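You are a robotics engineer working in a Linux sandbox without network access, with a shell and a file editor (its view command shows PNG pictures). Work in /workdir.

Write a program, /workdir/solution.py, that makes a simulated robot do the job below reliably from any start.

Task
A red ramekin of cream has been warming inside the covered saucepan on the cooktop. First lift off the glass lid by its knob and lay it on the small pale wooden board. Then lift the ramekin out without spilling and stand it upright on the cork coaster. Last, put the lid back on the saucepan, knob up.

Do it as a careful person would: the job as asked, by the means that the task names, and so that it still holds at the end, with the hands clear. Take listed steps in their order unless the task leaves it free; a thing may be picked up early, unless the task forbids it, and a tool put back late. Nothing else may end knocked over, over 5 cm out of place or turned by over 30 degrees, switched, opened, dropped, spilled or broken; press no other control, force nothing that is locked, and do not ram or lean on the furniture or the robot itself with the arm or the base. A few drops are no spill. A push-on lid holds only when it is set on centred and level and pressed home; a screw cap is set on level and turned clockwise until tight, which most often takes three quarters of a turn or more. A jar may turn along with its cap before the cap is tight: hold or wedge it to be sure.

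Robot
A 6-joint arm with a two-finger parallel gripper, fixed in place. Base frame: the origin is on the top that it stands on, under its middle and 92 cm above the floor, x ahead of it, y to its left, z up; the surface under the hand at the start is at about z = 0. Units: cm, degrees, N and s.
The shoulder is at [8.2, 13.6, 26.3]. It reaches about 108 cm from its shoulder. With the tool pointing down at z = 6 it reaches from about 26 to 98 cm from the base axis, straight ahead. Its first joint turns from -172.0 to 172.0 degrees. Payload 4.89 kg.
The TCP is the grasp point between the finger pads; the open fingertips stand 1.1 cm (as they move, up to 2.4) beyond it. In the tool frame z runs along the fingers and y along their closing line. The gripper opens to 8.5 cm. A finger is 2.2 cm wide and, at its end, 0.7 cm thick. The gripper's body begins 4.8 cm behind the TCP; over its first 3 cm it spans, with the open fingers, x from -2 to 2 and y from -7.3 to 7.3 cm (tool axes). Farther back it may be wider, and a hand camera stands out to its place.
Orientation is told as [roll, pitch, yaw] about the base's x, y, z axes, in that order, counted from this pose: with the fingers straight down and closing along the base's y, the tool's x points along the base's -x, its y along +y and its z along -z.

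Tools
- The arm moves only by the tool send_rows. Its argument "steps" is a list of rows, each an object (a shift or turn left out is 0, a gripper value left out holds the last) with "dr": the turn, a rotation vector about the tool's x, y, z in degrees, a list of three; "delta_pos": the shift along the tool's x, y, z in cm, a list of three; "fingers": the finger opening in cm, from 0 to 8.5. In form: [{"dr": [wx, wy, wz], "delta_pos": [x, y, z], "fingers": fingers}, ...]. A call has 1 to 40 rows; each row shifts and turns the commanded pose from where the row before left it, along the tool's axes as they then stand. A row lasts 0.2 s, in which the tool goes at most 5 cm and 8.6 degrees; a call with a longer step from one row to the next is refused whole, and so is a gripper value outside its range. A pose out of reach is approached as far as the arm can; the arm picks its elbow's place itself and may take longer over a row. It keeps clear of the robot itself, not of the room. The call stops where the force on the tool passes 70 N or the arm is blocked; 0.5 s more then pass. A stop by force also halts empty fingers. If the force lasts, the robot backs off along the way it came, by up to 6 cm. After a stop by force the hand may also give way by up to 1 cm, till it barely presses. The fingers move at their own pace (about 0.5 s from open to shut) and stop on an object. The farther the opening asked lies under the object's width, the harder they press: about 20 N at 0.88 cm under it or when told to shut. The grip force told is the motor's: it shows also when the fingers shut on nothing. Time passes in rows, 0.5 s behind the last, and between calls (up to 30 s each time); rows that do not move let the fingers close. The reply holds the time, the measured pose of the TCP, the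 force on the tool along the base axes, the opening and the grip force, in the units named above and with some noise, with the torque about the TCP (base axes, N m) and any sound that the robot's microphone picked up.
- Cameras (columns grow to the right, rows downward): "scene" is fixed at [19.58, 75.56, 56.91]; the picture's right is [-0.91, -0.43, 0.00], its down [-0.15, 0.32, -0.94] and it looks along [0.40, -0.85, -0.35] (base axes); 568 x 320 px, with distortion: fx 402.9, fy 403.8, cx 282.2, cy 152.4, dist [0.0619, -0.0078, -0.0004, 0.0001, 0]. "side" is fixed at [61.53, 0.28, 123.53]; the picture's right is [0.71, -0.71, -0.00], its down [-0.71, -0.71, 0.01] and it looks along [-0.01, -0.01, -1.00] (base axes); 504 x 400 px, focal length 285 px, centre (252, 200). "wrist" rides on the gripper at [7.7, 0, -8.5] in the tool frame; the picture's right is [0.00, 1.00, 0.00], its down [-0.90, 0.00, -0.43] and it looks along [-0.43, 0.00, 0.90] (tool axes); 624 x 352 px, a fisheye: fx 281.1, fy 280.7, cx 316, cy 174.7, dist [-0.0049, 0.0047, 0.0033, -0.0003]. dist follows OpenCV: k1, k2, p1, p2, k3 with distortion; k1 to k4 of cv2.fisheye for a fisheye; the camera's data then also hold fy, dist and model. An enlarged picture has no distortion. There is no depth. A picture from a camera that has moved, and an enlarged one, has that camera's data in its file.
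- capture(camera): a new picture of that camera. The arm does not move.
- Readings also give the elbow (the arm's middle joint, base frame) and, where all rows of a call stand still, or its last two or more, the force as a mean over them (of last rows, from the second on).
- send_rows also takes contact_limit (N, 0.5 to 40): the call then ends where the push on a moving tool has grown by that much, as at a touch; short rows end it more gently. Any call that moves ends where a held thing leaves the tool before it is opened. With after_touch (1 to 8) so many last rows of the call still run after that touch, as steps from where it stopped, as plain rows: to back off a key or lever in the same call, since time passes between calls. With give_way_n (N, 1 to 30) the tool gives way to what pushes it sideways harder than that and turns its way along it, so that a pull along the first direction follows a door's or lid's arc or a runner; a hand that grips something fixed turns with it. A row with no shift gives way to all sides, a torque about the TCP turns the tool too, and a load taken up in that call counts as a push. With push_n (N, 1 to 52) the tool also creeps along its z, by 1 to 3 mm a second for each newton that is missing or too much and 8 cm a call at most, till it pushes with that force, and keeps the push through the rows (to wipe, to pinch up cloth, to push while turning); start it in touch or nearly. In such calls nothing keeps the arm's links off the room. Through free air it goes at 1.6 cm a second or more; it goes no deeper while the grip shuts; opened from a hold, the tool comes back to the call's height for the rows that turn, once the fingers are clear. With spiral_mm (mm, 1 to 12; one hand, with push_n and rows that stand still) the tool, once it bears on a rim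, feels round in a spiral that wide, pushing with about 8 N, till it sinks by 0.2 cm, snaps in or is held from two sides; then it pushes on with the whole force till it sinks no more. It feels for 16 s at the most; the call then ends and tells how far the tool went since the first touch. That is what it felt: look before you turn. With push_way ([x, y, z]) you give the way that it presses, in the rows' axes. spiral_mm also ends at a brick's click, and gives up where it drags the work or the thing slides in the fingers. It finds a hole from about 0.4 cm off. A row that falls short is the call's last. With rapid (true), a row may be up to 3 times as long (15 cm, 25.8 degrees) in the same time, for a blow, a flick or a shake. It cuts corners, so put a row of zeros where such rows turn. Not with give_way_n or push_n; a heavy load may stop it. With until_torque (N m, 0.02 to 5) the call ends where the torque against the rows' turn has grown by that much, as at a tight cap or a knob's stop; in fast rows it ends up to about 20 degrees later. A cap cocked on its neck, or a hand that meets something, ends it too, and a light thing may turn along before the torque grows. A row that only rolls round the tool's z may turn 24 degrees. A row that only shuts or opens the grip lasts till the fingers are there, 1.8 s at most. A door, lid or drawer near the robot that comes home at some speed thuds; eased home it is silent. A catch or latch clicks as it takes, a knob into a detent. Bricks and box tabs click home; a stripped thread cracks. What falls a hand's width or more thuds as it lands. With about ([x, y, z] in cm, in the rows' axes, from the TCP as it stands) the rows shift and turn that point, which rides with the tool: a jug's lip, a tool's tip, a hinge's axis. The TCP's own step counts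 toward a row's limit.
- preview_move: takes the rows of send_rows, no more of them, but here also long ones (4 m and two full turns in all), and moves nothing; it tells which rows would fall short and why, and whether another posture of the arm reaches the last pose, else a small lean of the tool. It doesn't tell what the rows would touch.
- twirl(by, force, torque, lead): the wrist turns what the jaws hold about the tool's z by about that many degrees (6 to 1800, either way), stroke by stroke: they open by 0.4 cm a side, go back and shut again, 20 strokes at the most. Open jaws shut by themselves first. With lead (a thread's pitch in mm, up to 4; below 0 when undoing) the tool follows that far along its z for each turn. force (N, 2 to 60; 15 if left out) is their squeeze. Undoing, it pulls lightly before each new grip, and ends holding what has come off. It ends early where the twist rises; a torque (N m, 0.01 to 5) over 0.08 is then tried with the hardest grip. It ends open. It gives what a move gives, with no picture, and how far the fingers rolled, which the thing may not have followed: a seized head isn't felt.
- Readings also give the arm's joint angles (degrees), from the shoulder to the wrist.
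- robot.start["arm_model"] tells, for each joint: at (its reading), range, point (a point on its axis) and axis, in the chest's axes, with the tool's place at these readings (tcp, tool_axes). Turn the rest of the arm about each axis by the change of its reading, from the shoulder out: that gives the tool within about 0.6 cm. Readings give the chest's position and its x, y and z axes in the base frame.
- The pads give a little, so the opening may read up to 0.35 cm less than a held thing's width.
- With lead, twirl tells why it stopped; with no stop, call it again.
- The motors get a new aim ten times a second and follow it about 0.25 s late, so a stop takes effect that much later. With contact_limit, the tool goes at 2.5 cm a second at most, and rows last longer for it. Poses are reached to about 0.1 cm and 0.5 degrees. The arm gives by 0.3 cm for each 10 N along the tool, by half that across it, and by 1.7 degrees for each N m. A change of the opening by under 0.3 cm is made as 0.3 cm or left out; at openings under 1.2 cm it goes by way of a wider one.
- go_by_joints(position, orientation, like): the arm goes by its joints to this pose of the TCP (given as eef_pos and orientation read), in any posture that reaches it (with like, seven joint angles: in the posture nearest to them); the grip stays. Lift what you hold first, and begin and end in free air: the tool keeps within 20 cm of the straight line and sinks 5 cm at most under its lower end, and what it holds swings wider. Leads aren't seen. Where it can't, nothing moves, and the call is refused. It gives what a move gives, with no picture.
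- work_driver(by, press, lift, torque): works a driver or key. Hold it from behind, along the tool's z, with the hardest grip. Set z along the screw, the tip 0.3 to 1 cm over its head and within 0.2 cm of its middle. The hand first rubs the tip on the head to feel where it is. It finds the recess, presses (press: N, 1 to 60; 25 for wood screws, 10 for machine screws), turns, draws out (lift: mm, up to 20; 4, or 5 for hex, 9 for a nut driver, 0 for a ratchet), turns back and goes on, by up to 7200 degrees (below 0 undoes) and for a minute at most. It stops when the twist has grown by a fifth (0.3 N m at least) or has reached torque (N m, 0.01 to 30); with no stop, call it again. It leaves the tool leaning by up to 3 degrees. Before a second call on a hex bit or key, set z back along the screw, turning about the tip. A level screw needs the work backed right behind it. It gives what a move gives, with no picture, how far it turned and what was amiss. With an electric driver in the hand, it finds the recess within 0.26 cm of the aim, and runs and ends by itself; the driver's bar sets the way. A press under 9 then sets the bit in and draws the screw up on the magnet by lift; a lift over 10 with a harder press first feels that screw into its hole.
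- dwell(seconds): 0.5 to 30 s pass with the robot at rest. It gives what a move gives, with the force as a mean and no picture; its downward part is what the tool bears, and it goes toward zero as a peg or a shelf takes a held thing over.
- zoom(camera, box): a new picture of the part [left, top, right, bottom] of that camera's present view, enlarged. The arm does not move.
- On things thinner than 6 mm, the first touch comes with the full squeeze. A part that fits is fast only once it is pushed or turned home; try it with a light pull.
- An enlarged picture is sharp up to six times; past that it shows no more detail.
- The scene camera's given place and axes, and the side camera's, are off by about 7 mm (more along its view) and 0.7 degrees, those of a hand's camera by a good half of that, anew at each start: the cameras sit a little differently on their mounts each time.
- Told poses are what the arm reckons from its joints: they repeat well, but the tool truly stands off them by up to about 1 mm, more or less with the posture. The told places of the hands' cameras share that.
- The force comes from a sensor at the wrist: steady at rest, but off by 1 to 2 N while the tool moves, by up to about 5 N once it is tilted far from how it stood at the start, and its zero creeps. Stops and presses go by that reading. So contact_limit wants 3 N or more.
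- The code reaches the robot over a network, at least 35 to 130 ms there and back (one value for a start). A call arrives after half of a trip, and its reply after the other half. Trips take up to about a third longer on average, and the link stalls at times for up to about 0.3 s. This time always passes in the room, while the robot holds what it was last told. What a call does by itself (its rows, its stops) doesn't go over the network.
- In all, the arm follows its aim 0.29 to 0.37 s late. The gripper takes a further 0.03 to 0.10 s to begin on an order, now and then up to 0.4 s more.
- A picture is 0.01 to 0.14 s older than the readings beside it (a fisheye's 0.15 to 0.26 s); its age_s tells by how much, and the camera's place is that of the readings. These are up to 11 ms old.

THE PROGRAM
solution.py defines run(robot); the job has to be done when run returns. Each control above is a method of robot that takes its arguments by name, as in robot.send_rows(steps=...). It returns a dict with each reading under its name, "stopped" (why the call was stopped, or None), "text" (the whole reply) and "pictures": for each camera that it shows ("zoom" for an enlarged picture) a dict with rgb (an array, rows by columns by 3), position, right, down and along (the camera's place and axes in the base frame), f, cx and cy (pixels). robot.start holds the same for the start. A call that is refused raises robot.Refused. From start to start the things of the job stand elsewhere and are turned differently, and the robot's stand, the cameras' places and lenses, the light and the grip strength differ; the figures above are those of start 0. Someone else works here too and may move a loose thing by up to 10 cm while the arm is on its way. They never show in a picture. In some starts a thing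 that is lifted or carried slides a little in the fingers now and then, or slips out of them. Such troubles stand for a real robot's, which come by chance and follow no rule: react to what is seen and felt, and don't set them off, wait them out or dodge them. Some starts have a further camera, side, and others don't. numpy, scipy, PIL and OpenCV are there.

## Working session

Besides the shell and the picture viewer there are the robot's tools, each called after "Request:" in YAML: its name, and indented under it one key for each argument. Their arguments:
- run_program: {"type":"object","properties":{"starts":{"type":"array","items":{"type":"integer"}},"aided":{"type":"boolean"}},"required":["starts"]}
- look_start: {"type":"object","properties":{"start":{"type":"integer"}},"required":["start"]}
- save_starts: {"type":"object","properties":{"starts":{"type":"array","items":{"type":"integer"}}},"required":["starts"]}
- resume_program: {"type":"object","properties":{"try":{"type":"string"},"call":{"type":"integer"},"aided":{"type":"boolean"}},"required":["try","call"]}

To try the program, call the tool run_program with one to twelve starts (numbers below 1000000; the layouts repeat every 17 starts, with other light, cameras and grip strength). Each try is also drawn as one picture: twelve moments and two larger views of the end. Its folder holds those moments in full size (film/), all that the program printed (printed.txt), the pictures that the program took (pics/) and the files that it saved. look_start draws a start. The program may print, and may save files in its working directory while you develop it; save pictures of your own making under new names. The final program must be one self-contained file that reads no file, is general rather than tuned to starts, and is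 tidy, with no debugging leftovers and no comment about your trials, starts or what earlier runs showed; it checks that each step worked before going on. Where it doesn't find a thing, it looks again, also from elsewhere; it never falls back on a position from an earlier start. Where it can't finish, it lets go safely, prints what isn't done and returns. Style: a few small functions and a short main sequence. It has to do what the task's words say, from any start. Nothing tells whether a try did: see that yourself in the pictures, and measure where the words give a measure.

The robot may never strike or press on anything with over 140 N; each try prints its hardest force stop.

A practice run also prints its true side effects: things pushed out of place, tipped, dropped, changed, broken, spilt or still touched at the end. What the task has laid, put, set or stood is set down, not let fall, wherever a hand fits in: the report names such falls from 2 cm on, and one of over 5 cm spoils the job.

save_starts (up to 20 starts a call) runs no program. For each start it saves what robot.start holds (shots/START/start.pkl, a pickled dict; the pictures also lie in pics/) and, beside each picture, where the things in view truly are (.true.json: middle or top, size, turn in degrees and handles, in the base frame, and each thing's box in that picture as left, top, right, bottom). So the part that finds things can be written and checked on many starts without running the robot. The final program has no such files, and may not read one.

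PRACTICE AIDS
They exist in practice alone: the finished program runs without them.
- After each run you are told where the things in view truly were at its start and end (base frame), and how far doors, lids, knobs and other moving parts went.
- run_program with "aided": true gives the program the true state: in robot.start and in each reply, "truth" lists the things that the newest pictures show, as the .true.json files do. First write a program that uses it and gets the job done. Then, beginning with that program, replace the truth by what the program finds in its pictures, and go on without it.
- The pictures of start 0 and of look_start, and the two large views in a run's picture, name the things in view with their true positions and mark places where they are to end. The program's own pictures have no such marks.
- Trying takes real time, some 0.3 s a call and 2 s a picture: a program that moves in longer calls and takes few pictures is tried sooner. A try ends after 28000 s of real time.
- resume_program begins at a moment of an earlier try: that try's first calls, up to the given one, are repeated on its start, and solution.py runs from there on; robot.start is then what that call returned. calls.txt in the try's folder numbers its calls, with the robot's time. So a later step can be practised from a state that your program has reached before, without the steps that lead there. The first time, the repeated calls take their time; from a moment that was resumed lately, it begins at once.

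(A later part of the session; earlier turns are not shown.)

```bash
cd /workdir && cat main.py
```

```text
"""Lay the saucepan's lid on the board, stand the ramekin on the coaster, and put the lid back.

Things are found by their outlines in the wrist camera's pictures. Lengths are in cm, angles in degrees.
"""
from collections import namedtuple
from dataclasses import dataclass

import cv2
import numpy as np
from scipy.optimize import least_squares
from scipy.signal import fftconvolve
from scipy.spatial import cKDTree
from scipy.spatial.transform import Rotation

UP = np.array([0.0, 0.0, 1.0])
LEVEL = np.eye(3)
FINGERS_DOWN = np.diag([-1.0, 1.0, -1.0])
SHOULDER = np.array([6.0, 0.0, 26.3])
WRIST_TO_TCP, WRIST_REACH = 24.2, 90.3
KNUCKLES = np.array([[x, y, -4.0] for x in (-2, 2) for y in (-7.4, 7.4)])
CAMERA_CORNERS = np.array([[10.5, y, -8.0] for y in (-2.5, 2.5)])
CARRY_HEIGHT = 35.0
LOOKOUTS = [(50, -8, 0), (72, 14, 0), (36, -22, 0), (82, 30, 0), (50, 20, 0)]
TRIES = 7

Pose = namedtuple('Pose', 'centre axes score', defaults=(LEVEL, 0.0))
Load = namedtuple('Load', 'thing pose_in_tool taken_at')


class Setback(Exception):
    """Something did not go as planned."""


# ---- Geometry

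def rot(vector):
    return Rotation.from_rotvec(vector, degrees=True).as_matrix()


def at(point, height):
    return np.array([point[0], point[1], height], float)


def apart(one, other):
    """Distance in plan view."""
    return np.linalg.norm(np.subtract(one, other)[..., :2], axis=-1)


def tilt(pose):
    """The rotation vector that takes a level thing to this pose's slant."""
    return np.degrees(np.cross(UP, pose.axes[:, 2]))


def circle(radius):
    angle = np.linspace(0, 2 * np.pi, 168, endpoint=False)
    normals = np.stack([np.cos(angle), np.sin(angle), 0 * angle], 1)
    return radius * normals, normals


def rectangles(length, width, corner, middles=(0.0,)):
    points, normals = [], []
    for turn, out, side in ((0, length, width), (90, width, length), (180, length, width), (270, width, length)):
        axes = rot(turn * UP)
        for along in np.linspace(corner - side / 2, side / 2 - corner, int(3 * side) + 6):
            points += [axes @ [out / 2, along, 0] + [0, middle, 0] for middle in middles]
            normals += [axes[:, 0]] * len(middles)
    return np.array(points), np.array(normals)


def grid(pose, cells, step):
    ticks = np.arange(-cells, cells + 1) * step
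    return pose.centre + ticks[:, None, None] * pose.axes[:, 0] + ticks[None, :, None] * pose.axes[:, 1]


# ---- The things and the job (colours are log(value + 20))

def plain_wood(red, green, blue, edginess):
    return (green > 4.3) * (red > green - 0.02) * (green > blue + 0.1) * (1 - edginess)


def red_glaze(red, green, blue, edginess):
    return red > green + 0.25


def black_knob(red, green, blue, edginess):
    return green < 4.9


@dataclass(eq=False)
class Shape:
    name: str
    points: np.ndarray          # a flat outline ...
    normals: np.ndarray
    edges: tuple = (0.0,)       # ... along which edges run at these distances
    heights: tuple = (0.0,)     # where the outline may lie above the worktop
    turns: tuple = (0,)
    step: float = 0.2           # of the search
    sure: float = 0.55          # the score from which it counts as found
    spread: tuple = (2, 2, 2, 10, 10, 0)    # how far a fit may shift and turn it
    look: object = None         # a colour test, made on the outline scaled by `face` and raised by `face_height`
    face: tuple = (1.0,)
    face_height: float = 0.0
    grip_height: float = 0.0    # of the TCP over the outline
    width: float = 0.0          # between the fingers
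    hovers: tuple = ()          # heights over the grip at which to look again


INSIDE = tuple(np.linspace(0.3, 0.8, 8))
LID = Shape('lid', *circle(8.62), edges=(-0.38, 0.38), heights=tuple(np.arange(1.2, 19, 1.5)), sure=0.5,
            look=black_knob, face=(0.05, 0.1), face_height=4.6, grip_height=4.55, width=4.1, hovers=(3.5,))
RAMEKIN = Shape('ramekin', *circle(3.91), edges=(-0.17, 0.17), heights=tuple(np.arange(3.5, 13, 1.5)), sure=0.45,
                look=red_glaze, grip_height=-1.2, width=8.1, hovers=(10.5, 3.5))
PAN = Shape('saucepan', *circle(9.0), heights=(15.5,), spread=(2, 2, 0, 0, 0, 0))
COASTER = Shape('coaster', *circle(4.6), heights=(0.8,), step=0.3, sure=0.45, spread=(2, 2, 0, 0, 0, 0),
                look=plain_wood, face=INSIDE)
BOARD = Shape('board', *rectangles(19.8, 11.8, 1.0), heights=(2.3,), turns=tuple(range(0, 180, 5)), step=0.4,
              spread=(2, 2, 0, 0, 0, 10), look=plain_wood, face=INSIDE)
PADS = Shape('finger pads', *rectangles(3.5, 0.55, 0.15, (-4.73, 4.73)), step=0.08, spread=(1, 1, 1, 0.4, 0.4, 0.4))
PADS_IN_TOOL = Pose(np.array([1.1, 0.0, -0.88]), rot([0, 90, 0]))
PAN_INSIDE = 8.15

# seat: the height of the thing's outline over the place's; play: how far off its middle it may be put
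Step = namedtuple('Step', 'words thing place seat play')
STEPS = [Step('lay the lid on the board', LID, BOARD, 1.9, 2.8),
         Step('stand the ramekin on the coaster', RAMEKIN, COASTER, 4.2, 0.0),
         Step('put the lid back on the saucepan', LID, PAN, 0.5, 0.0)]


# ---- Seeing

class View:
    """A fisheye picture. `pads` is where this camera sees the finger pads, which corrects its told place."""

    def __init__(self, picture, tcp, axes, pads):
        self.lens, self.tcp, self.axes, self.pads = picture, tcp, axes, pads
        self.image = cv2.GaussianBlur(np.log(picture['rgb'].astype(np.float32) + 20), (0, 0), 0.8)
        self.clear = np.pad(np.ones(np.subtract(self.image.shape[:2], 2), np.float32), 1)

    def pixels(self, points):
        lens = self.lens
        local = ((points - self.tcp) @ self.axes - PADS_IN_TOOL.centre) @ PADS_IN_TOOL.axes
        points = (local @ self.pads.axes.T + self.pads.centre) @ self.axes.T + self.tcp
        local = (points - lens['position']) @ np.array([lens['right'], lens['down'], lens['along']]).T
        across = np.linalg.norm(local[..., :2], axis=-1, keepdims=True) + 1e-9
        angle = np.arctan2(across, local[..., 2:])
        angle = angle * np.polyval([*lens['dist'][::-1], 1], angle ** 2)
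        return local[..., :2] / across * angle * [lens['f'], lens['fy']] + [lens['cx'], lens['cy']]

    def sample(self, image, points):
        return cv2.remap(image, self.pixels(points).astype(np.float32), None, cv2.INTER_LINEAR,
                         borderMode=cv2.BORDER_REPLICATE)

    def colours(self, points):
        return self.sample(self.image, points)

    def hide(self, line):
        cv2.polylines(self.clear, [self.pixels(line).round().astype(np.int32)], True, 0, 34)


def outline(shape, pose):
    return pose.centre + shape.points @ pose.axes.T


def match(view, shape, guess, reach):
    """The pose in the guess's plane at which edges and colours agree best with the shape."""
    size = int(np.linalg.norm(shape.points, axis=1).max() / shape.step) + 4
    places = grid(guess, int(reach / shape.step) + size, shape.step)
    dx, dy = np.gradient(cv2.GaussianBlur(view.colours(places), (0, 0), 0.8), axis=(0, 1))
    edges = ((dx + 1j * dy) ** 2).sum(-1)
    edges *= view.sample(view.clear, places) / (np.abs(edges) + 0.03 ** 2)
    if shape.look:
        colours = view.colours(places + shape.face_height * guess.axes[:, 2])
        look = shape.look(*np.moveaxis(colours, -1, 0), np.abs(edges)).astype(np.float32)

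    def mean_over(image, points, weights):
        kernel = np.zeros((2 * size + 1, 2 * size + 1), image.dtype)
        cells = size - np.round(points / shape.step).astype(int)
        np.add.at(kernel, (cells[..., 0], cells[..., 1]), weights)
        return fftconvolve(image, kernel, 'valid').real / cells[..., 0].size

    def best(turn):
        points, normals = shape.points @ turn.T, shape.normals @ turn.T
        lines = points + np.multiply.outer(shape.edges, normals)
        scores = mean_over(edges, lines, (normals[:, 0] - 1j * normals[:, 1]) ** 2)
        if shape.look:
            scores *= mean_over(look, np.multiply.outer(shape.face, points), 1)
        i, j = np.unravel_index(scores.argmax(), scores.shape)
        return Pose(places[i + size, j + size], guess.axes @ turn, scores[i, j])

    return max((best(rot(turn * UP)) for turn in shape.turns), key=lambda pose: pose.score)


def trace(view, shape, pose, reach):
    """The pixels of the strongest edges near an outline, and the direction across them."""
    points, normals = outline(shape, pose), shape.normals @ pose.axes.T
    shifts = np.arange(-reach, reach + 0.01, 0.02)

    def colours(offset):
        return view.colours(points[:, None] + (shifts + offset)[:, None] * normals[:, None])

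    contrasts = [np.linalg.norm(colours(edge + 0.06) - colours(edge - 0.06), axis=-1) for edge in shape.edges]
    found = points + shifts[np.prod(contrasts, 0).argmax(1), None] * normals
    pixels = view.pixels(found)
    tangent = view.pixels(found + 0.01 * np.cross(pose.axes[:, 2], normals)) - pixels
    return pixels, tangent[:, ::-1] * [1, -1] / np.linalg.norm(tangent, axis=1, keepdims=True)


def refine(view, shape, guess):
    """Fit the outline to its edges, to a fraction of a pixel."""
    def changed(change):
        shift, turn = np.split(change * shape.spread, 2)
        return Pose(guess.centre + shift, rot(turn) @ guess.axes, guess.score)

    def misfit(change, pixels, across):
        return np.r_[((view.pixels(outline(shape, changed(change))) - pixels) * across).sum(1), change]

    change = np.zeros(6)
    for reach in np.array([3, 1.75, 1.2, 1.2]) * min(shape.step, 0.2):
        traced = trace(view, shape, changed(change), reach)
        change = least_squares(misfit, change, args=traced, loss='cauchy', f_scale=3 * reach).x
    return changed(change)


def fit(view, shape, guess, reach, rises=(0.0,)):
    """The shape's likeliest pose within reach of the guess, searched in planes that far above it."""
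    planes = (Pose(guess.centre + rise * guess.axes[:, 2], guess.axes) for rise in rises)
    return refine(view, shape, max((match(view, shape, plane, reach) for plane in planes), key=lambda pose: pose.score))


def appliances(view, around):
    """The points near a place that are dark or cold in colour, and so are not bare worktop."""
    places = grid(Pose(at(around, 3.0)), 45, 0.4)
    red, green, _ = np.moveaxis(view.colours(places), -1, 0)
    covered = ((red < 4.6) | (red < green)) & (view.sample(view.clear, places) > 0.5) & (apart(places, around) < 18)
    return places[cv2.morphologyEx(covered.astype(np.uint8), cv2.MORPH_OPEN, np.ones((3, 3), np.uint8)) > 0]


# ---- Moving

def attitude(yaw, lean):
    """Tool axes with the fingers leaning out towards the yaw and the camera on the opposite side."""
    return rot(yaw * UP) @ rot([0, -lean, 0]) @ FINGERS_DOWN


def bearing(point):
    return np.degrees(np.arctan2(point[1] - SHOULDER[1], point[0] - SHOULDER[0]))


def overreach(tcp, axes):
    return max(0.0, np.linalg.norm(tcp - WRIST_TO_TCP * axes[:, 2] - SHOULDER) - WRIST_REACH)


def within_reach(tcp, axes):
    return tcp - 1.07 * overreach(tcp, axes) * rot(bearing(tcp) * UP)[:, 0]


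def lean_for(tcp):
    """The least lean with which the arm reaches a little above this point."""
    return next((lean for lean in range(15) if not overreach(tcp + 4 * UP, attitude(bearing(tcp), lean))), 15)


class Hand:
    """The gripper with its camera, what it holds and what it has seen."""

    def __init__(self, robot):
        self.robot, self.pads, self.load = robot, PADS_IN_TOOL, None
        self.seen, self.obstacles = {}, np.empty((0, 3))
        self.read(robot.start)

    def read(self, reply):
        self.reply, self.tcp = reply, np.array(reply['eef_pos'], float)
        self.axes = Rotation.from_euler('xyz', reply['orientation'], degrees=True).as_matrix() @ FINGERS_DOWN
        if self.load and reply['gripper_width'] < self.load.thing.width - 1:
            name, self.load = self.load.thing.name, None
            raise Setback(f'the {name} slipped out of the fingers')

    def in_base(self, pose):
        return Pose(self.tcp + self.axes @ pose.centre, self.axes @ pose.axes, pose.score)

    def in_tool(self, pose):
        return Pose((pose.centre - self.tcp) @ self.axes, self.axes.T @ pose.axes, pose.score)

    def grip(self, opening):
        self.load = None
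        self.read(self.robot.send_rows(steps=[{'fingers': opening}]))

    def move(self, tcp, axes=None, pace=3.0, touch=None):
        """Go straight, easing in and out. With `touch` (N), stop at a touch and tell whether there was one."""
        shift = (tcp - self.tcp) @ self.axes
        turn = np.zeros(3) if axes is None else Rotation.from_matrix(self.axes.T @ axes).as_rotvec(degrees=True)
        count = np.clip(np.ceil(1.5 * max(np.linalg.norm(shift) / pace, np.linalg.norm(turn) / 6)), 2, 39)
        time = np.linspace(0, 1, int(count) + 1)
        way = time ** 2 * (3 - 2 * time)
        rows = [{'delta_pos': (part * shift @ rot(done * turn)).tolist(), 'dr': (part * turn).tolist()}
                for done, part in zip(way, np.diff(way))]
        self.read(self.robot.send_rows(steps=rows + [{}], **({'contact_limit': touch} if touch else {})))
        if self.reply['stopped'] and not touch:
            raise Setback(f"the arm was {self.reply['stopped']}")
        return bool(self.reply['stopped'])

    def rise(self):
        """Go up to the carrying height, at first slowly and straight."""
        if self.tcp[2] < CARRY_HEIGHT - 4:
            self.move(self.tcp + 3 * UP, pace=1.0)
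            self.move(within_reach(at(self.tcp, CARRY_HEIGHT), self.axes))

    def turned(self, yaw):
        """The present axes turned about the vertical, so that what is held stays as level as it is."""
        return rot((yaw - np.degrees(np.arctan2(-self.axes[0, 1], self.axes[1, 1]))) * UP) @ self.axes

    def go_over(self, point):
        """Go to where the camera looks down on a point."""
        self.rise()
        yaw = roomy_yaw(self, point)
        axes = self.turned(yaw) if self.load else attitude(yaw, 0)
        self.move(within_reach(at(point + 3.5 * axes[:, 0], CARRY_HEIGHT), axes), axes)

    def look(self):
        """Take a picture, and measure in it how the load now sits in the fingers."""
        view = View(self.robot.capture(camera='wrist')['pictures']['wrist'], self.tcp, self.axes, self.pads)
        if self.load:
            thing = self.load.thing
            pose = fit(view, thing, self.in_base(self.load.pose_in_tool), 1.5, np.arange(-1.2, 0.5, 0.4))
            self.load = self.load._replace(pose_in_tool=self.in_tool(pose))
            view.hide(outline(thing, pose))
        return view


# ---- Choosing where and how

def shortfall(points, obstacles, margin):
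    """By how much each point lacks this margin to the nearest obstacle."""
    return np.maximum(0, margin - cKDTree(obstacles[:, :2]).query(points[..., :2])[0])


def roomy_yaw(hand, point):
    """The yaw that keeps the knuckles and the camera away from the appliances at a point."""
    def cost(turn):
        corners = point + np.vstack([KNUCKLES, CAMERA_CORNERS]) @ attitude(bearing(point) + turn, 0).T
        return (shortfall(corners, hand.obstacles, 5.0) ** 2).sum() + (turn / 40) ** 2

    return bearing(point) + min(range(-70, 71, 5), key=cost)


def roomy_spot(hand, step):
    """Where on its place the thing goes: in the middle, unless it needs room from its neighbours."""
    middle = hand.seen[step.place].centre + step.seat * UP
    spots = grid(Pose(middle), 14, 0.2).reshape(-1, 3)
    spots = spots[apart(spots, middle) <= step.play + 0.01]
    obstacles = np.vstack([hand.obstacles, hand.seen[COASTER].centre + circle(6.0)[0]])
    return spots[np.argmin(shortfall(spots, obstacles, 9.8) + 0.1 * apart(spots, middle))]


def grip_pose(hand, thing, lean):
    """The pose of the TCP for taking a thing. Inside the saucepan the knuckles have to clear its wall."""
    pose, pan = hand.seen[thing], hand.seen[PAN].centre
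    aim = pose.centre + thing.grip_height * pose.axes[:, 2]
    if aim[2] > pan[2] or apart(aim, pan) > PAN_INSIDE:
        return Pose(aim, attitude(roomy_yaw(hand, aim), lean))

    def option(turn):
        axes = attitude(bearing(aim) + turn, lean)
        sideways = axes[:, 0] * [1, 1, 0]
        tcp = aim + np.clip((pan - aim + 4 * axes[:, 2]) @ sideways, -0.4, 0.4) * sideways
        tight = max(0, apart(tcp + KNUCKLES @ axes.T, pan).max() - PAN_INSIDE + 0.3)
        return Pose(tcp, axes, tight + 0.5 * overreach(tcp + 2 * UP, axes) + abs(turn) / 600)

    return min(map(option, range(-85, 86, 5)), key=lambda pose: pose.score)


# ---- The work

def sight(hand, view, shape, near, reach, share=1.0):
    """Search a picture for a thing and remember it. Less is asked of what is seen past a load."""
    pose = fit(view, shape, Pose(at(near, 0)), reach, shape.heights)
    if pose.score < shape.sure * (0.65 if hand.load else share):
        return None
    hand.seen[shape] = pose
    return pose


def locate(hand, shape):
    """Find a thing from right above it: where it was last seen, or else from one lookout after another."""
    for lookout in [None] + LOOKOUTS:
        guess = hand.seen.get(shape)
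        if lookout:
            hand.go_over(np.array(lookout))
            guess = sight(hand, hand.look(), shape, lookout, 35, share=0.65)
        for _ in range(3):
            if guess is None:
                break
            hand.go_over(guess.centre)
            view = hand.look()
            found = sight(hand, view, shape, guess.centre, 13)
            if found and apart(found.centre, guess.centre) < 3:
                return view
            guess = found
    raise Setback(f'the {shape.name} was not found')


def measure(hand, shape):
    """Measure from nearby a thing that has been located."""
    pose = fit(hand.look(), shape, hand.seen[shape], 2.5, (-0.6, 0.0, 0.6))
    if pose.score < shape.sure:
        raise Setback(f'the {shape.name} is not where it was')
    hand.seen[shape] = pose
    return pose


def survey(hand):
    """Find out how the camera sits, where the things are and what stands near them."""
    hand.grip(8.5)
    for lookout in LOOKOUTS:
        hand.go_over(np.array(lookout))
        pads = fit(hand.look(), PADS, hand.in_base(PADS_IN_TOOL), 2.5, np.arange(-1.2, 1.3, 0.15))
        if pads.score > PADS.sure:
            break
    else:
        raise Setback('the camera does not show the fingers')
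    hand.pads = hand.in_tool(pads)
    for place in (COASTER, BOARD):
        view = locate(hand, place)
        hand.obstacles = np.vstack([hand.obstacles, appliances(view, hand.seen[place].centre)])
    locate(hand, LID)
    hand.seen[PAN] = hand.seen[RAMEKIN] = hand.seen[LID]


def pick(hand, step):
    """Take the step's thing, leaning as much as the farther of its two places needs."""
    thing = step.thing
    hand.rise()
    hand.grip(8.5)
    view = locate(hand, thing)
    if thing is RAMEKIN:
        sight(hand, view, PAN, hand.seen[PAN].centre, 13)
    ends = hand.seen[thing].centre, at(hand.seen[step.place].centre, step.place.heights[0] + step.seat)
    lean = max(lean_for(end + thing.grip_height * UP) for end in ends)
    for hover in thing.hovers:
        tcp, axes, _ = grip_pose(hand, thing, lean)
        hand.move(within_reach(tcp + hover * UP, axes), axes)
        pose = measure(hand, thing)
    tcp, axes, _ = grip_pose(hand, thing, lean)
    hand.move(tcp + 2.8 * UP, axes, pace=1.0)
    if hand.move(tcp, pace=0.5, touch=5) and hand.tcp[2] > tcp[2] + 0.4:
        raise Setback(f'the fingers touched something on their way round the {thing.name}')
    hand.grip(0)
    if abs(hand.reply['gripper_width'] - thing.width) > 0.6:
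        hand.grip(8.5)
        raise Setback(f'the fingers did not close on the {thing.name}')
    hand.load = Load(thing, hand.in_tool(pose), Pose(hand.tcp, hand.axes))
    hand.rise()


def put_pose(hand, step):
    """The pose of the TCP at which the load rests level on its place."""
    spot, held = roomy_spot(hand, step), hand.load.pose_in_tool
    axes = hand.turned(roomy_yaw(hand, spot))
    axes = rot(-np.clip(tilt(Pose(spot, axes @ held.axes)), -10, 10)) @ axes
    return Pose(spot - axes @ held.centre, axes)


def set_down(hand, tcp, axes):
    """Lower the load until it rests, which it should do with the TCP at this pose, and let go."""
    hand.move(tcp + 2.5 * UP, axes, pace=2.0)
    if not hand.move(tcp - 1.0 * UP, pace=0.4, touch=3.5) or not -0.55 < hand.tcp[2] - tcp[2] < 0.8:
        raise Setback(f'the {hand.load.thing.name} did not come to rest at the right height')
    hand.seen[hand.load.thing] = hand.in_base(hand.load.pose_in_tool)
    hand.grip(8.5)


def put(hand, step):
    """Bring the load to its place, make sure on the way down that the place is still there, and set it down."""
    locate(hand, step.place)
    tcp, axes, _ = put_pose(hand, step)
    hand.move(within_reach(at(tcp, max(22, tcp[2] + 6)), axes), axes)
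    view, place = hand.look(), hand.seen[step.place]
    here = fit(view, step.place, place, 1.5)
    if here.score < max(0.4 * step.place.sure, match(view, step.place, place, 12).score - 0.08):
        raise Setback(f'the {step.place.name} is not where it was')
    hand.seen[step.place] = here
    set_down(hand, *put_pose(hand, step)[:2])


def check(hand, step):
    """See that the thing rests level on its place."""
    hand.move(hand.tcp + 4.5 * UP, pace=1.0)
    pose = measure(hand, step.thing)
    hand.go_over(pose.centre)
    sight(hand, hand.look(), step.place, pose.centre, 13)
    miss = pose.centre - hand.seen[step.place].centre - step.seat * UP
    if apart(miss, 0) > step.play + 1.3 or abs(miss[2]) > 0.4 or np.linalg.norm(tilt(pose)) > 3:
        raise Setback(f'the {step.thing.name} does not rest well on the {step.place.name}')


def carry_out(hand, step):
    for _ in range(TRIES):
        try:
            if not hand.load:
                pick(hand, step)
            put(hand, step)
            check(hand, step)
            return
        except Setback as setback:
            print(f'Setback: {setback}.')
    raise Setback(f'{TRIES} tries were not enough')


def withdraw(hand):
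    """Put back whatever is still held, and lift the hand clear."""
    if hand.load:
        tcp, axes, _ = hand.load.taken_at
        hand.go_over(tcp)
        hand.move(within_reach(tcp + 10 * UP, axes), axes)
        hand.move(tcp + 2.5 * UP, pace=0.5, touch=5) or hand.move(tcp - UP, pace=0.4, touch=3.5)
        hand.grip(8.5)
    hand.rise()


def run(robot):
    hand, to_do = Hand(robot), list(STEPS)
    try:
        survey(hand)
        while to_do:
            carry_out(hand, to_do[0])
            print(f'Done: {to_do.pop(0).words}.')
    except (Setback, robot.Refused) as trouble:
        print(f"Stopped: {trouble}. Not done: {'; '.join(step.words for step in to_do)}.")
    try:
        withdraw(hand)
    except (Setback, robot.Refused) as trouble:
        print(f'While withdrawing: {trouble}.')
```

```bash
cd /workdir && cat dev.py && echo ------- && cat t24.py && echo ------ && cat t22.py && echo ----- && cat t21.py && echo ---- && cat t18.py && diff main.py main_try.py; ls runs
```

```text
# ======== development hooks ========
import pickle as _pk, time as _time
_f = open('dbg.txt', 'w'); _LOG = []; _TR = {}; _H = [None]
np.set_printoptions(linewidth=200, suppress=True)
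def _p(*a): _f.write(' '.join(map(str, a)) + '\n'); _f.flush()
_print = print
def print(*a): _p('>>>', *a); _print(*a)
_N = {'lid': ('saucepan lid', -1.7), 'ramekin': ('ramekin', 2.1), 'board': ('wooden trivet', 0.8), 'coaster': ('cork coaster', 0.4), 'saucepan': ('saucepan', 4.4)}
def _true(name):
    if name not in _N or _N[name][0] not in _TR: return None
    t = _TR[_N[name][0]]; c = np.array(t['centre']) + _N[name][1] * UP
    if name == 'saucepan': c -= 8.33 * rot(t['yaw'] * UP)[:, 0]
    return c, t.get('tilt')
_read = Hand.read
def _r(self, reply):
    _t(self, reply); return _read(self, reply)
def _t(self, reply):
    for t in reply.get('truth') or []:
        n = t['name']
        if n in _TR and n in [v[0] for v in _N.values()] and not (self.load and _N[self.load.thing.name][0] == n) and np.linalg.norm(np.subtract(t['centre'], _TR[n]['centre'])) > 0.25:
            _p('   !!', n, _TR[n]['centre'], '->', t['centre'], t['yaw'], t['tilt'])
        _TR[n] = t
    _H[0] = self
    return reply
Hand.read = _r
_move = Hand.move
def _m(self, tcp, axes=None, **kw):
    try: return _move(self, tcp, axes, **kw)
    finally:
        r = self.reply
        _p('mv t%.0f' % r['time_s'], np.round(tcp, 1), 'ori', r['orientation'], 'err', (self.tcp - tcp).round(2), 'F', r['ft_force'], 'T', r['wrist_torque'] if kw.get('touch') else '', 'w', r['gripper_width'], 'elb', r['joint angles'][3], (r['stopped'] or '')[:60], [l for l in r['text'].split('\n') if 'sound' in l or 'heard' in l] or '')
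Hand.move = _m
_grip = Hand.grip
def _g(self, w):
    _grip(self, w); r = self.reply; _p('grip', w, r['gripper_width'], r['grasp_force'], r['ft_force'])
Hand.grip = _g
_fit = fit
def fit(view, shape, guess, reach, rises=(0.0,)):
    t0 = _time.process_time(); p = _fit(view, shape, guess, reach, rises); t = _true(shape.name); h = _H[0]
    held = h.load and h.load.thing is shape
    _p('  fit', 'held' if held else '', shape.name, 'reach', reach, 'z %.0f' % view.tcp[2], 'score %.2f' % p.score, p.centre.round(2), 'tilt', tilt(p)[:2].round(1), 'intool %s' % h.in_tool(p).centre.round(2) if held else '', 'ERR %s %s' % ((p.centre - t[0]).round(2), t[1]) if t else '', '%.1fs' % (_time.process_time() - t0))
    if not _LOG or _LOG[-1][1] is not view.lens: _LOG.append((shape.name, view.lens, view.tcp, view.axes, dict(_TR), h.reply['gripper_width'], tuple(view.pads)))
    return p
_run = run
class _R:
    def __init__(s, r): s._r = r
    def __getattr__(s, n): return getattr(s._r, n)
    def capture(s, **k): return _t(_H[0], s._r.capture(**k))
def run(robot):
    try: _run(_R(robot))
    finally: _pk.dump(_LOG, open('log.pkl', 'wb'))
-------
from t22 import *
import t22
def polish2(v,curves,guess,spread,mode,blurs,prior,anchor=None):
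    P=np.vstack([c[0] for c in curves]); T=np.cross(UP,np.vstack([c[1] for c in curves]))
    free=np.diag(spread)[np.flatnonzero(spread)]
    def changed(ch):
        s,t=np.split(ch@free,2); return Pose(guess.centre+s,rot(t)@guess.axes,guess.score)
    def cost(ch,F):
        p=changed(ch); px,q=v.pixels(p.centre+np.stack([P,P+.01*T])@p.axes.T); t=(q-px)@[1,-1j]
        return (map_coordinates(F,px.T[::-1],order=1)*(t/abs(t))**2).real.mean()+prior*ch@ch
    ch=np.zeros(len(free))
    for b,size in blurs:
        r=minimize(cost,ch,args=(field(v,b,mode),),method='Nelder-Mead',options=dict(initial_simplex=ch+size*np.vstack([np.eye(len(free)),-np.ones(len(free))*.5]),xatol=.01,fatol=1e-3)); ch=r.x
    return changed(ch)._replace(score=-r.fun)
R2=[ring(3.75,-.08),ring(4.12,-.08)]; RM='ramekin'; B=[(1.2,.3),(0,.1)]
def mkpads(e,mode=.1,turn=.5,prior=.02):
    v=View(e[1],e[2],e[3],PADS_IN_TOOL); g=Pose(e[2]+e[3]@PADS_IN_TOOL.centre,e[3]@PADS_IN_TOOL.axes)
    p=max((match(v,PADS,Pose(g.centre+d*g.axes[:,2],g.axes),2.5) for d in np.arange(-1.2,1.3,.15)),key=lambda p:p.score)
    p=polish2(v,[(PADS.points,PADS.normals)],p,np.array([.3,.3,.3,turn,turn,turn]),mode,B,prior)
    return Pose((p.centre-e[2])@e[3],e[3].T@p.axes)
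def acc(ms,name):
    A=[]
    for (r,D,m0),m in zip(ALL,ms):
        o=[]
        for tag,sh,cv,n in (('lid_far',LID,M4,LD),('lid_near',LID,M4,LD),('ram_near',RAMEKIN,R2,RM),('ram_grip',RAMEKIN,R2,RM)):
            e=D[tag]; v=View(e[1],e[2],e[3],m); c=ctr(e,n); p=polish2(v,cv,match(v,sh,Pose(c),1.5),np.array([1,1,1,8,8,0]),.1,B,.02)
            o.append(p.centre-c if tag!='ram_grip' else [0,((p.centre-e[2])@e[3])[1],0])
        A.append(np.ravel(o))
    print(name,'mean',np.mean(A,0).round(2),'\n      std',np.std(A,0).round(3))
if __name__=='__main__':
  acc([m for r,D,m in ALL],'lsq')
  for mode,turn,prior in ((.1,0,.0),(.1,1,.02),(.1,2,.02),(.2,1,.02),(.2,2,.02),(.05,1,.02)):
    acc([mkpads(D['survey'],mode,turn,prior) for r,D,m in ALL],str((mode,turn,prior)))
------
from t21 import *
from scipy.optimize import minimize
from scipy.ndimage import map_coordinates
import time
def field(v,blur,mode):
    im=cv2.GaussianBlur(v.image,(0,0),blur) if blur else v.image
    dy,dx=np.gradient(im,axis=(0,1)); f=((dx+1j*dy)**2).sum(-1)
    return f/(np.abs(f)+mode**2) if mode>0 else f/(np.abs(f)+1e-4)**(-mode)
def polish(v,curves,guess,spread,mode,blurs):
    P=np.vstack([c[0] for c in curves]); T=np.cross(UP,np.vstack([c[1] for c in curves]))
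    free=np.nonzero(spread)[0]
    def changed(ch):
        c=np.zeros(6); c[free]=ch; s,t=np.split(c*spread,2); return Pose(guess.centre+s,rot(t)@guess.axes,guess.score)
    def cost(ch,F):
        p=changed(ch); px,q=v.pixels(p.centre+np.stack([P,P+.01*T])@p.axes.T); t=(q-px)@[1,-1j]
        return (map_coordinates(F,px.T[::-1],order=1)*(t/abs(t))**2).real.mean()
    ch=np.zeros(len(free))
    for b,size in blurs:
        r=minimize(cost,ch,args=(field(v,b,mode),),method='Nelder-Mead',options=dict(initial_simplex=ch+size*np.vstack([np.eye(len(free)),-np.ones(len(free))*.5]),xatol=.01,fatol=1e-3)); ch=r.x
    return changed(ch),r.fun
SP=np.array([1,1,2,15,15,0])
def report(tests,VAR):
  for tag,sh,n,rises in tests:
    CS=list(cases(tag,sh,n,rises))
    for k,(cv,mode,blurs) in VAR.items():
        A=[];t0=time.time()
        for e,v,c,g in CS:
            p,s=polish(v,cv,g,SP,mode,blurs); H=rot(np.degrees(np.arctan2(-e[3][0,1],e[3][1,1]))*UP)
            A.append(np.r_[(p.centre-c)@H,(tilt(p)@H)[:2]])
        print('%-14s'%tag,k,len(A),np.mean(A,0).round(2),np.std(A,0).round(2),np.abs(A).max(0).round(1),'%.2fs'%((time.time()-t0)/len(A)))
M3=[ring(9.07,-.27),ring(8.25,.1),ring(2.05,4.15,84)]; M4=M3+[ring(8.1,-.45)]
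VAR={'3 .1':(M3,.1,[(0,.3),(0,.1)]),'3 .1b':(M3,.1,[(1.5,.3),(0,.1)]),'4 .1':(M4,.1,[(0,.3),(0,.1)]),'4 .1b':(M4,.1,[(1.5,.3),(0,.1)]),'4 sq':(M4,-.75,[(0,.3),(0,.1)])}
if __name__=='__main__':
  report([('lid_far',LID,LD,(-.8,.7)),('lid_near',LID,LD,(-.4,.2,.8)),('board_high',LID,LD,np.arange(-1.1,.6,.4)),('pan_far',LID,LD,np.arange(-1.1,.6,.4)),('lid_laid_high',LID,LD,(-.8,.7)),('lid2_near',LID,LD,(-.4,.2,.8))],VAR)
-----
from t18 import *
import sys
def ring(R,z,n=168):
    a=np.linspace(0,2*np.pi,n,endpoint=False); N=np.stack([np.cos(a),np.sin(a),0*a],1); return R*N+z*UP,N
def trace2(view,curve,pose,reach,soft):
    (P,N),edges=curve
    points,normals=pose.centre+P@pose.axes.T,N@pose.axes.T
    shifts=np.arange(-reach,reach+.01,.02)
    def colours(o,h): return view.colours(points[:,None]+h*pose.axes[:,2]+(shifts+o)[:,None]*normals[:,None])
    con=np.prod([np.linalg.norm(colours(o+.06,h)-colours(o-.06,h),axis=-1) for o,h in edges],0)**(1/len(edges))
    con=con*np.exp(-soft*(shifts/reach)**2)
    found=points+shifts[con.argmax(1),None]*normals
    px=view.pixels(found); t=view.pixels(found+.01*np.cross(pose.axes[:,2],normals))-px
    return px,t[:,::-1]*[1,-1]/np.linalg.norm(t,axis=1,keepdims=True)
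def refine2(view,curves,guess,spread,reaches,soft=0,fs=3):
    P=np.vstack([c[0][0] for c in curves])
    def changed(ch):
        s,t=np.split(ch*spread,2); return Pose(guess.centre+s,rot(t)@guess.axes,guess.score)
    def misfit(ch,px,ac):
        p=changed(ch); return np.r_[((view.pixels(p.centre+P@p.axes.T)-px)*ac).sum(1),ch]
    ch=np.zeros(6)
    for reach in reaches:
        tr=[trace2(view,c,changed(ch),reach,soft) for c in curves]
        ch=least_squares(misfit,ch,args=tuple(np.vstack(x) for x in zip(*tr)),loss='cauchy',f_scale=fs*reach).x
    return changed(ch)
ONE=[(0,0)]
KN=(ring(2.05,4.15,84),ONE)
VAR={'A':([(ring(8.62,0),[(-.38,0),(.38,0)])],(.6,.35,.24,.24),0),
'B':([(ring(8.65,0),[(-.4,.1),(.42,-.27)])],(.6,.35,.24,.24),0),
'C':([(ring(9.07,-.27),ONE),KN],(.6,.35,.24,.24),1),
'D':([(ring(9.07,-.27),ONE),(ring(8.25,.1),ONE),KN],(.4,.3,.24,.24),1),
'E':([(ring(8.65,0),[(-.4,.1),(.42,-.27)]),KN],(.6,.35,.24,.24),1),
'F':([(ring(9.07,-.27),ONE)],(.6,.35,.24,.24),1)}
def cases(tag,sh,n,rises):
    for r,D,m in ALL:
        if tag not in D: continue
        e=D[tag]; c=ctr(e,n)
        if e[5]<1 or e[4][n]['tilt']>0 or ('stood' in tag and c[2]>6): continue
        g={'board_high':'lid_grip','pan_far':'lid2_grip','coaster_high':'ram_grip','coaster_mid':'ram_grip'}.get(tag)
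        if g:
            if r[-2:] in ('14','24','27'): continue
            c=e[2]+e[3]@(D[g][3].T@(ctr(D[g],n)-D[g][2]))
        v=View(e[1],e[2],e[3],m)
        yield e,v,c,max((match(v,sh,Pose(c+d*UP),2) for d in rises),key=lambda p:p.score)
def report(tests,VAR,spread=np.array([2,2,2,10,10,0])):
  for tag,sh,n,rises in tests:
    CS=list(cases(tag,sh,n,rises))
    for k,(cv,rs,soft) in VAR.items():
        A=[]
        for e,v,c,g in CS:
            p=refine2(v,cv,g,spread,rs,soft); H=rot(np.degrees(np.arctan2(-e[3][0,1],e[3][1,1]))*UP)
            A.append(np.r_[(p.centre-c)@H,(tilt(p)@H)[:2]])
        print('%-14s'%tag,k,len(A),np.mean(A,0).round(2),np.std(A,0).round(2),np.abs(A).max(0).round(1))
if __name__=='__main__':
  report([('lid_far',LID,LD,(-.8,.7)),('lid_near',LID,LD,(-.4,.2,.8)),('board_high',LID,LD,np.arange(-1.1,.6,.4)),('pan_far',LID,LD,np.arange(-1.1,.6,.4)),('lid_laid_high',LID,LD,(-.8,.7)),('lid2_near',LID,LD,(-.4,.2,.8))],VAR)
----
import main
from main import *
import pickle
from viz import logs
np.set_printoptions(linewidth=220,suppress=True)
LD='saucepan lid'
def pads(e):
    v=View(e[1],e[2],e[3],PADS_IN_TOOL); p=fit(v,PADS,Pose(e[2]+e[3]@PADS_IN_TOOL.centre,e[3]@PADS_IN_TOOL.axes),2.5,np.arange(-1.2,1.3,.15))
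    return Pose((p.centre-e[2])@e[3],e[3].T@p.axes)
ALL=[(r,{e[0]:e for e in L},pads(L[0])) for r,L in logs()]
def ctr(e,n): return np.array(e[4][n]['centre'])+{LD:-1.7,'ramekin':2.1}[n]*UP
if __name__=='__main__':
 for tag,sh,n in (('lid_near',LID,LD),('lid_lift',LID,LD),('board_high',LID,LD),('lid_laid_high',LID,LD),('lid2_near',LID,LD),('ram_lift',RAMEKIN,'ramekin'),('coaster_high',RAMEKIN,'ramekin')):
  for rises in ((0,),(-.5,),(.5,),np.arange(-1.2,.5,.4)):
    A=[]
    for r,D,m in ALL:
        e=D[tag]
        if e[4][n]['tilt']>0 or e[5]<1: continue
        v=View(e[1],e[2],e[3],m); c=ctr(e,n); p=fit(v,sh,Pose(c),1.5,rises); A.append(np.r_[p.centre-c,tilt(p)[:2]@e[3][:2,:2]])
    print(tag,len(A),np.round(rises,1),np.mean(A,0).round(2),np.std(A,0).round(2))
193,207d192
< def trace(view, shape, pose, reach):
<     """The pixels of the strongest edges near an outline, and the direction across them."""
<     points, normals = outline(shape, pose), shape.normals @ pose.axes.T
<     shifts = np.arange(-reach, reach + 0.01, 0.02)
< 
<     def colours(offset):
<         return view.colours(points[:, None] + (shifts + offset)[:, None] * normals[:, None])
< 
<     contrasts = [np.linalg.norm(colours(edge + 0.06) - colours(edge - 0.06), axis=-1) for edge in shape.edges]
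<     found = points + shifts[np.prod(contrasts, 0).argmax(1), None] * normals
<     pixels = view.pixels(found)
<     tangent = view.pixels(found + 0.01 * np.cross(pose.axes[:, 2], normals)) - pixels
<     return pixels, tangent[:, ::-1] * [1, -1] / np.linalg.norm(tangent, axis=1, keepdims=True)
< 
< 
209c194,198
<     """Fit the outline to its edges, to a fraction of a pixel."""
---
>     """Shift and turn all the shape's edges until they lie on the picture's, to a fraction of a pixel."""
>     free = np.diag(shape.spread)[np.flatnonzero(shape.spread)]
>     points = shape.edge_points()
>     onward = points + 0.01 * np.cross(UP, np.resize(shape.normals, points.shape))
> 
211c200
<         shift, turn = np.split(change * shape.spread, 2)
---
>         shift, turn = np.split(change @ free, 2)
214,220c203,215
<     def misfit(change, pixels, across):
<         return np.r_[((view.pixels(outline(shape, changed(change))) - pixels) * across).sum(1), change]
< 
<     change = np.zeros(6)
<     for reach in np.array([3, 1.75, 1.2, 1.2]) * min(shape.step, 0.2):
<         traced = trace(view, shape, changed(change), reach)
<         change = least_squares(misfit, change, args=traced, loss='cauchy', f_scale=3 * reach).x
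---
>     def cost(change, edges):
>         pose = changed(change)
>         pixels, ahead = view.pixels(pose.centre + np.stack([points, onward]) @ pose.axes.T)
>         along = (ahead - pixels) @ [1, -1j]
>         agreement = -map_coordinates(edges, pixels.T[::-1], order=1) * (along / np.abs(along)) ** 2
>         return PRIOR * change @ change - agreement.real.mean()
> 
>     change = np.zeros(len(free))
>     for blur, size in BLURS:
>         simplex = change + size * np.vstack([np.eye(len(free)), np.full(len(free), -0.5)])
>         edges = edge_field(view.image, blur, 0.1).conj()
>         change = minimize(cost, change, (edges,), 'Nelder-Mead',
>                           options={'initial_simplex': simplex, 'xatol': 0.01, 'fatol': 0.001}).x
002_start0
003_start14
003_start5
003_start6
004_start17
004_start18
004_start19
004_start20
004_start21
004_start24
004_start25
004_start26
004_start27
004_start28
004_start29
004_start30
005_start0
005_start5
005_start6
006_start5
```

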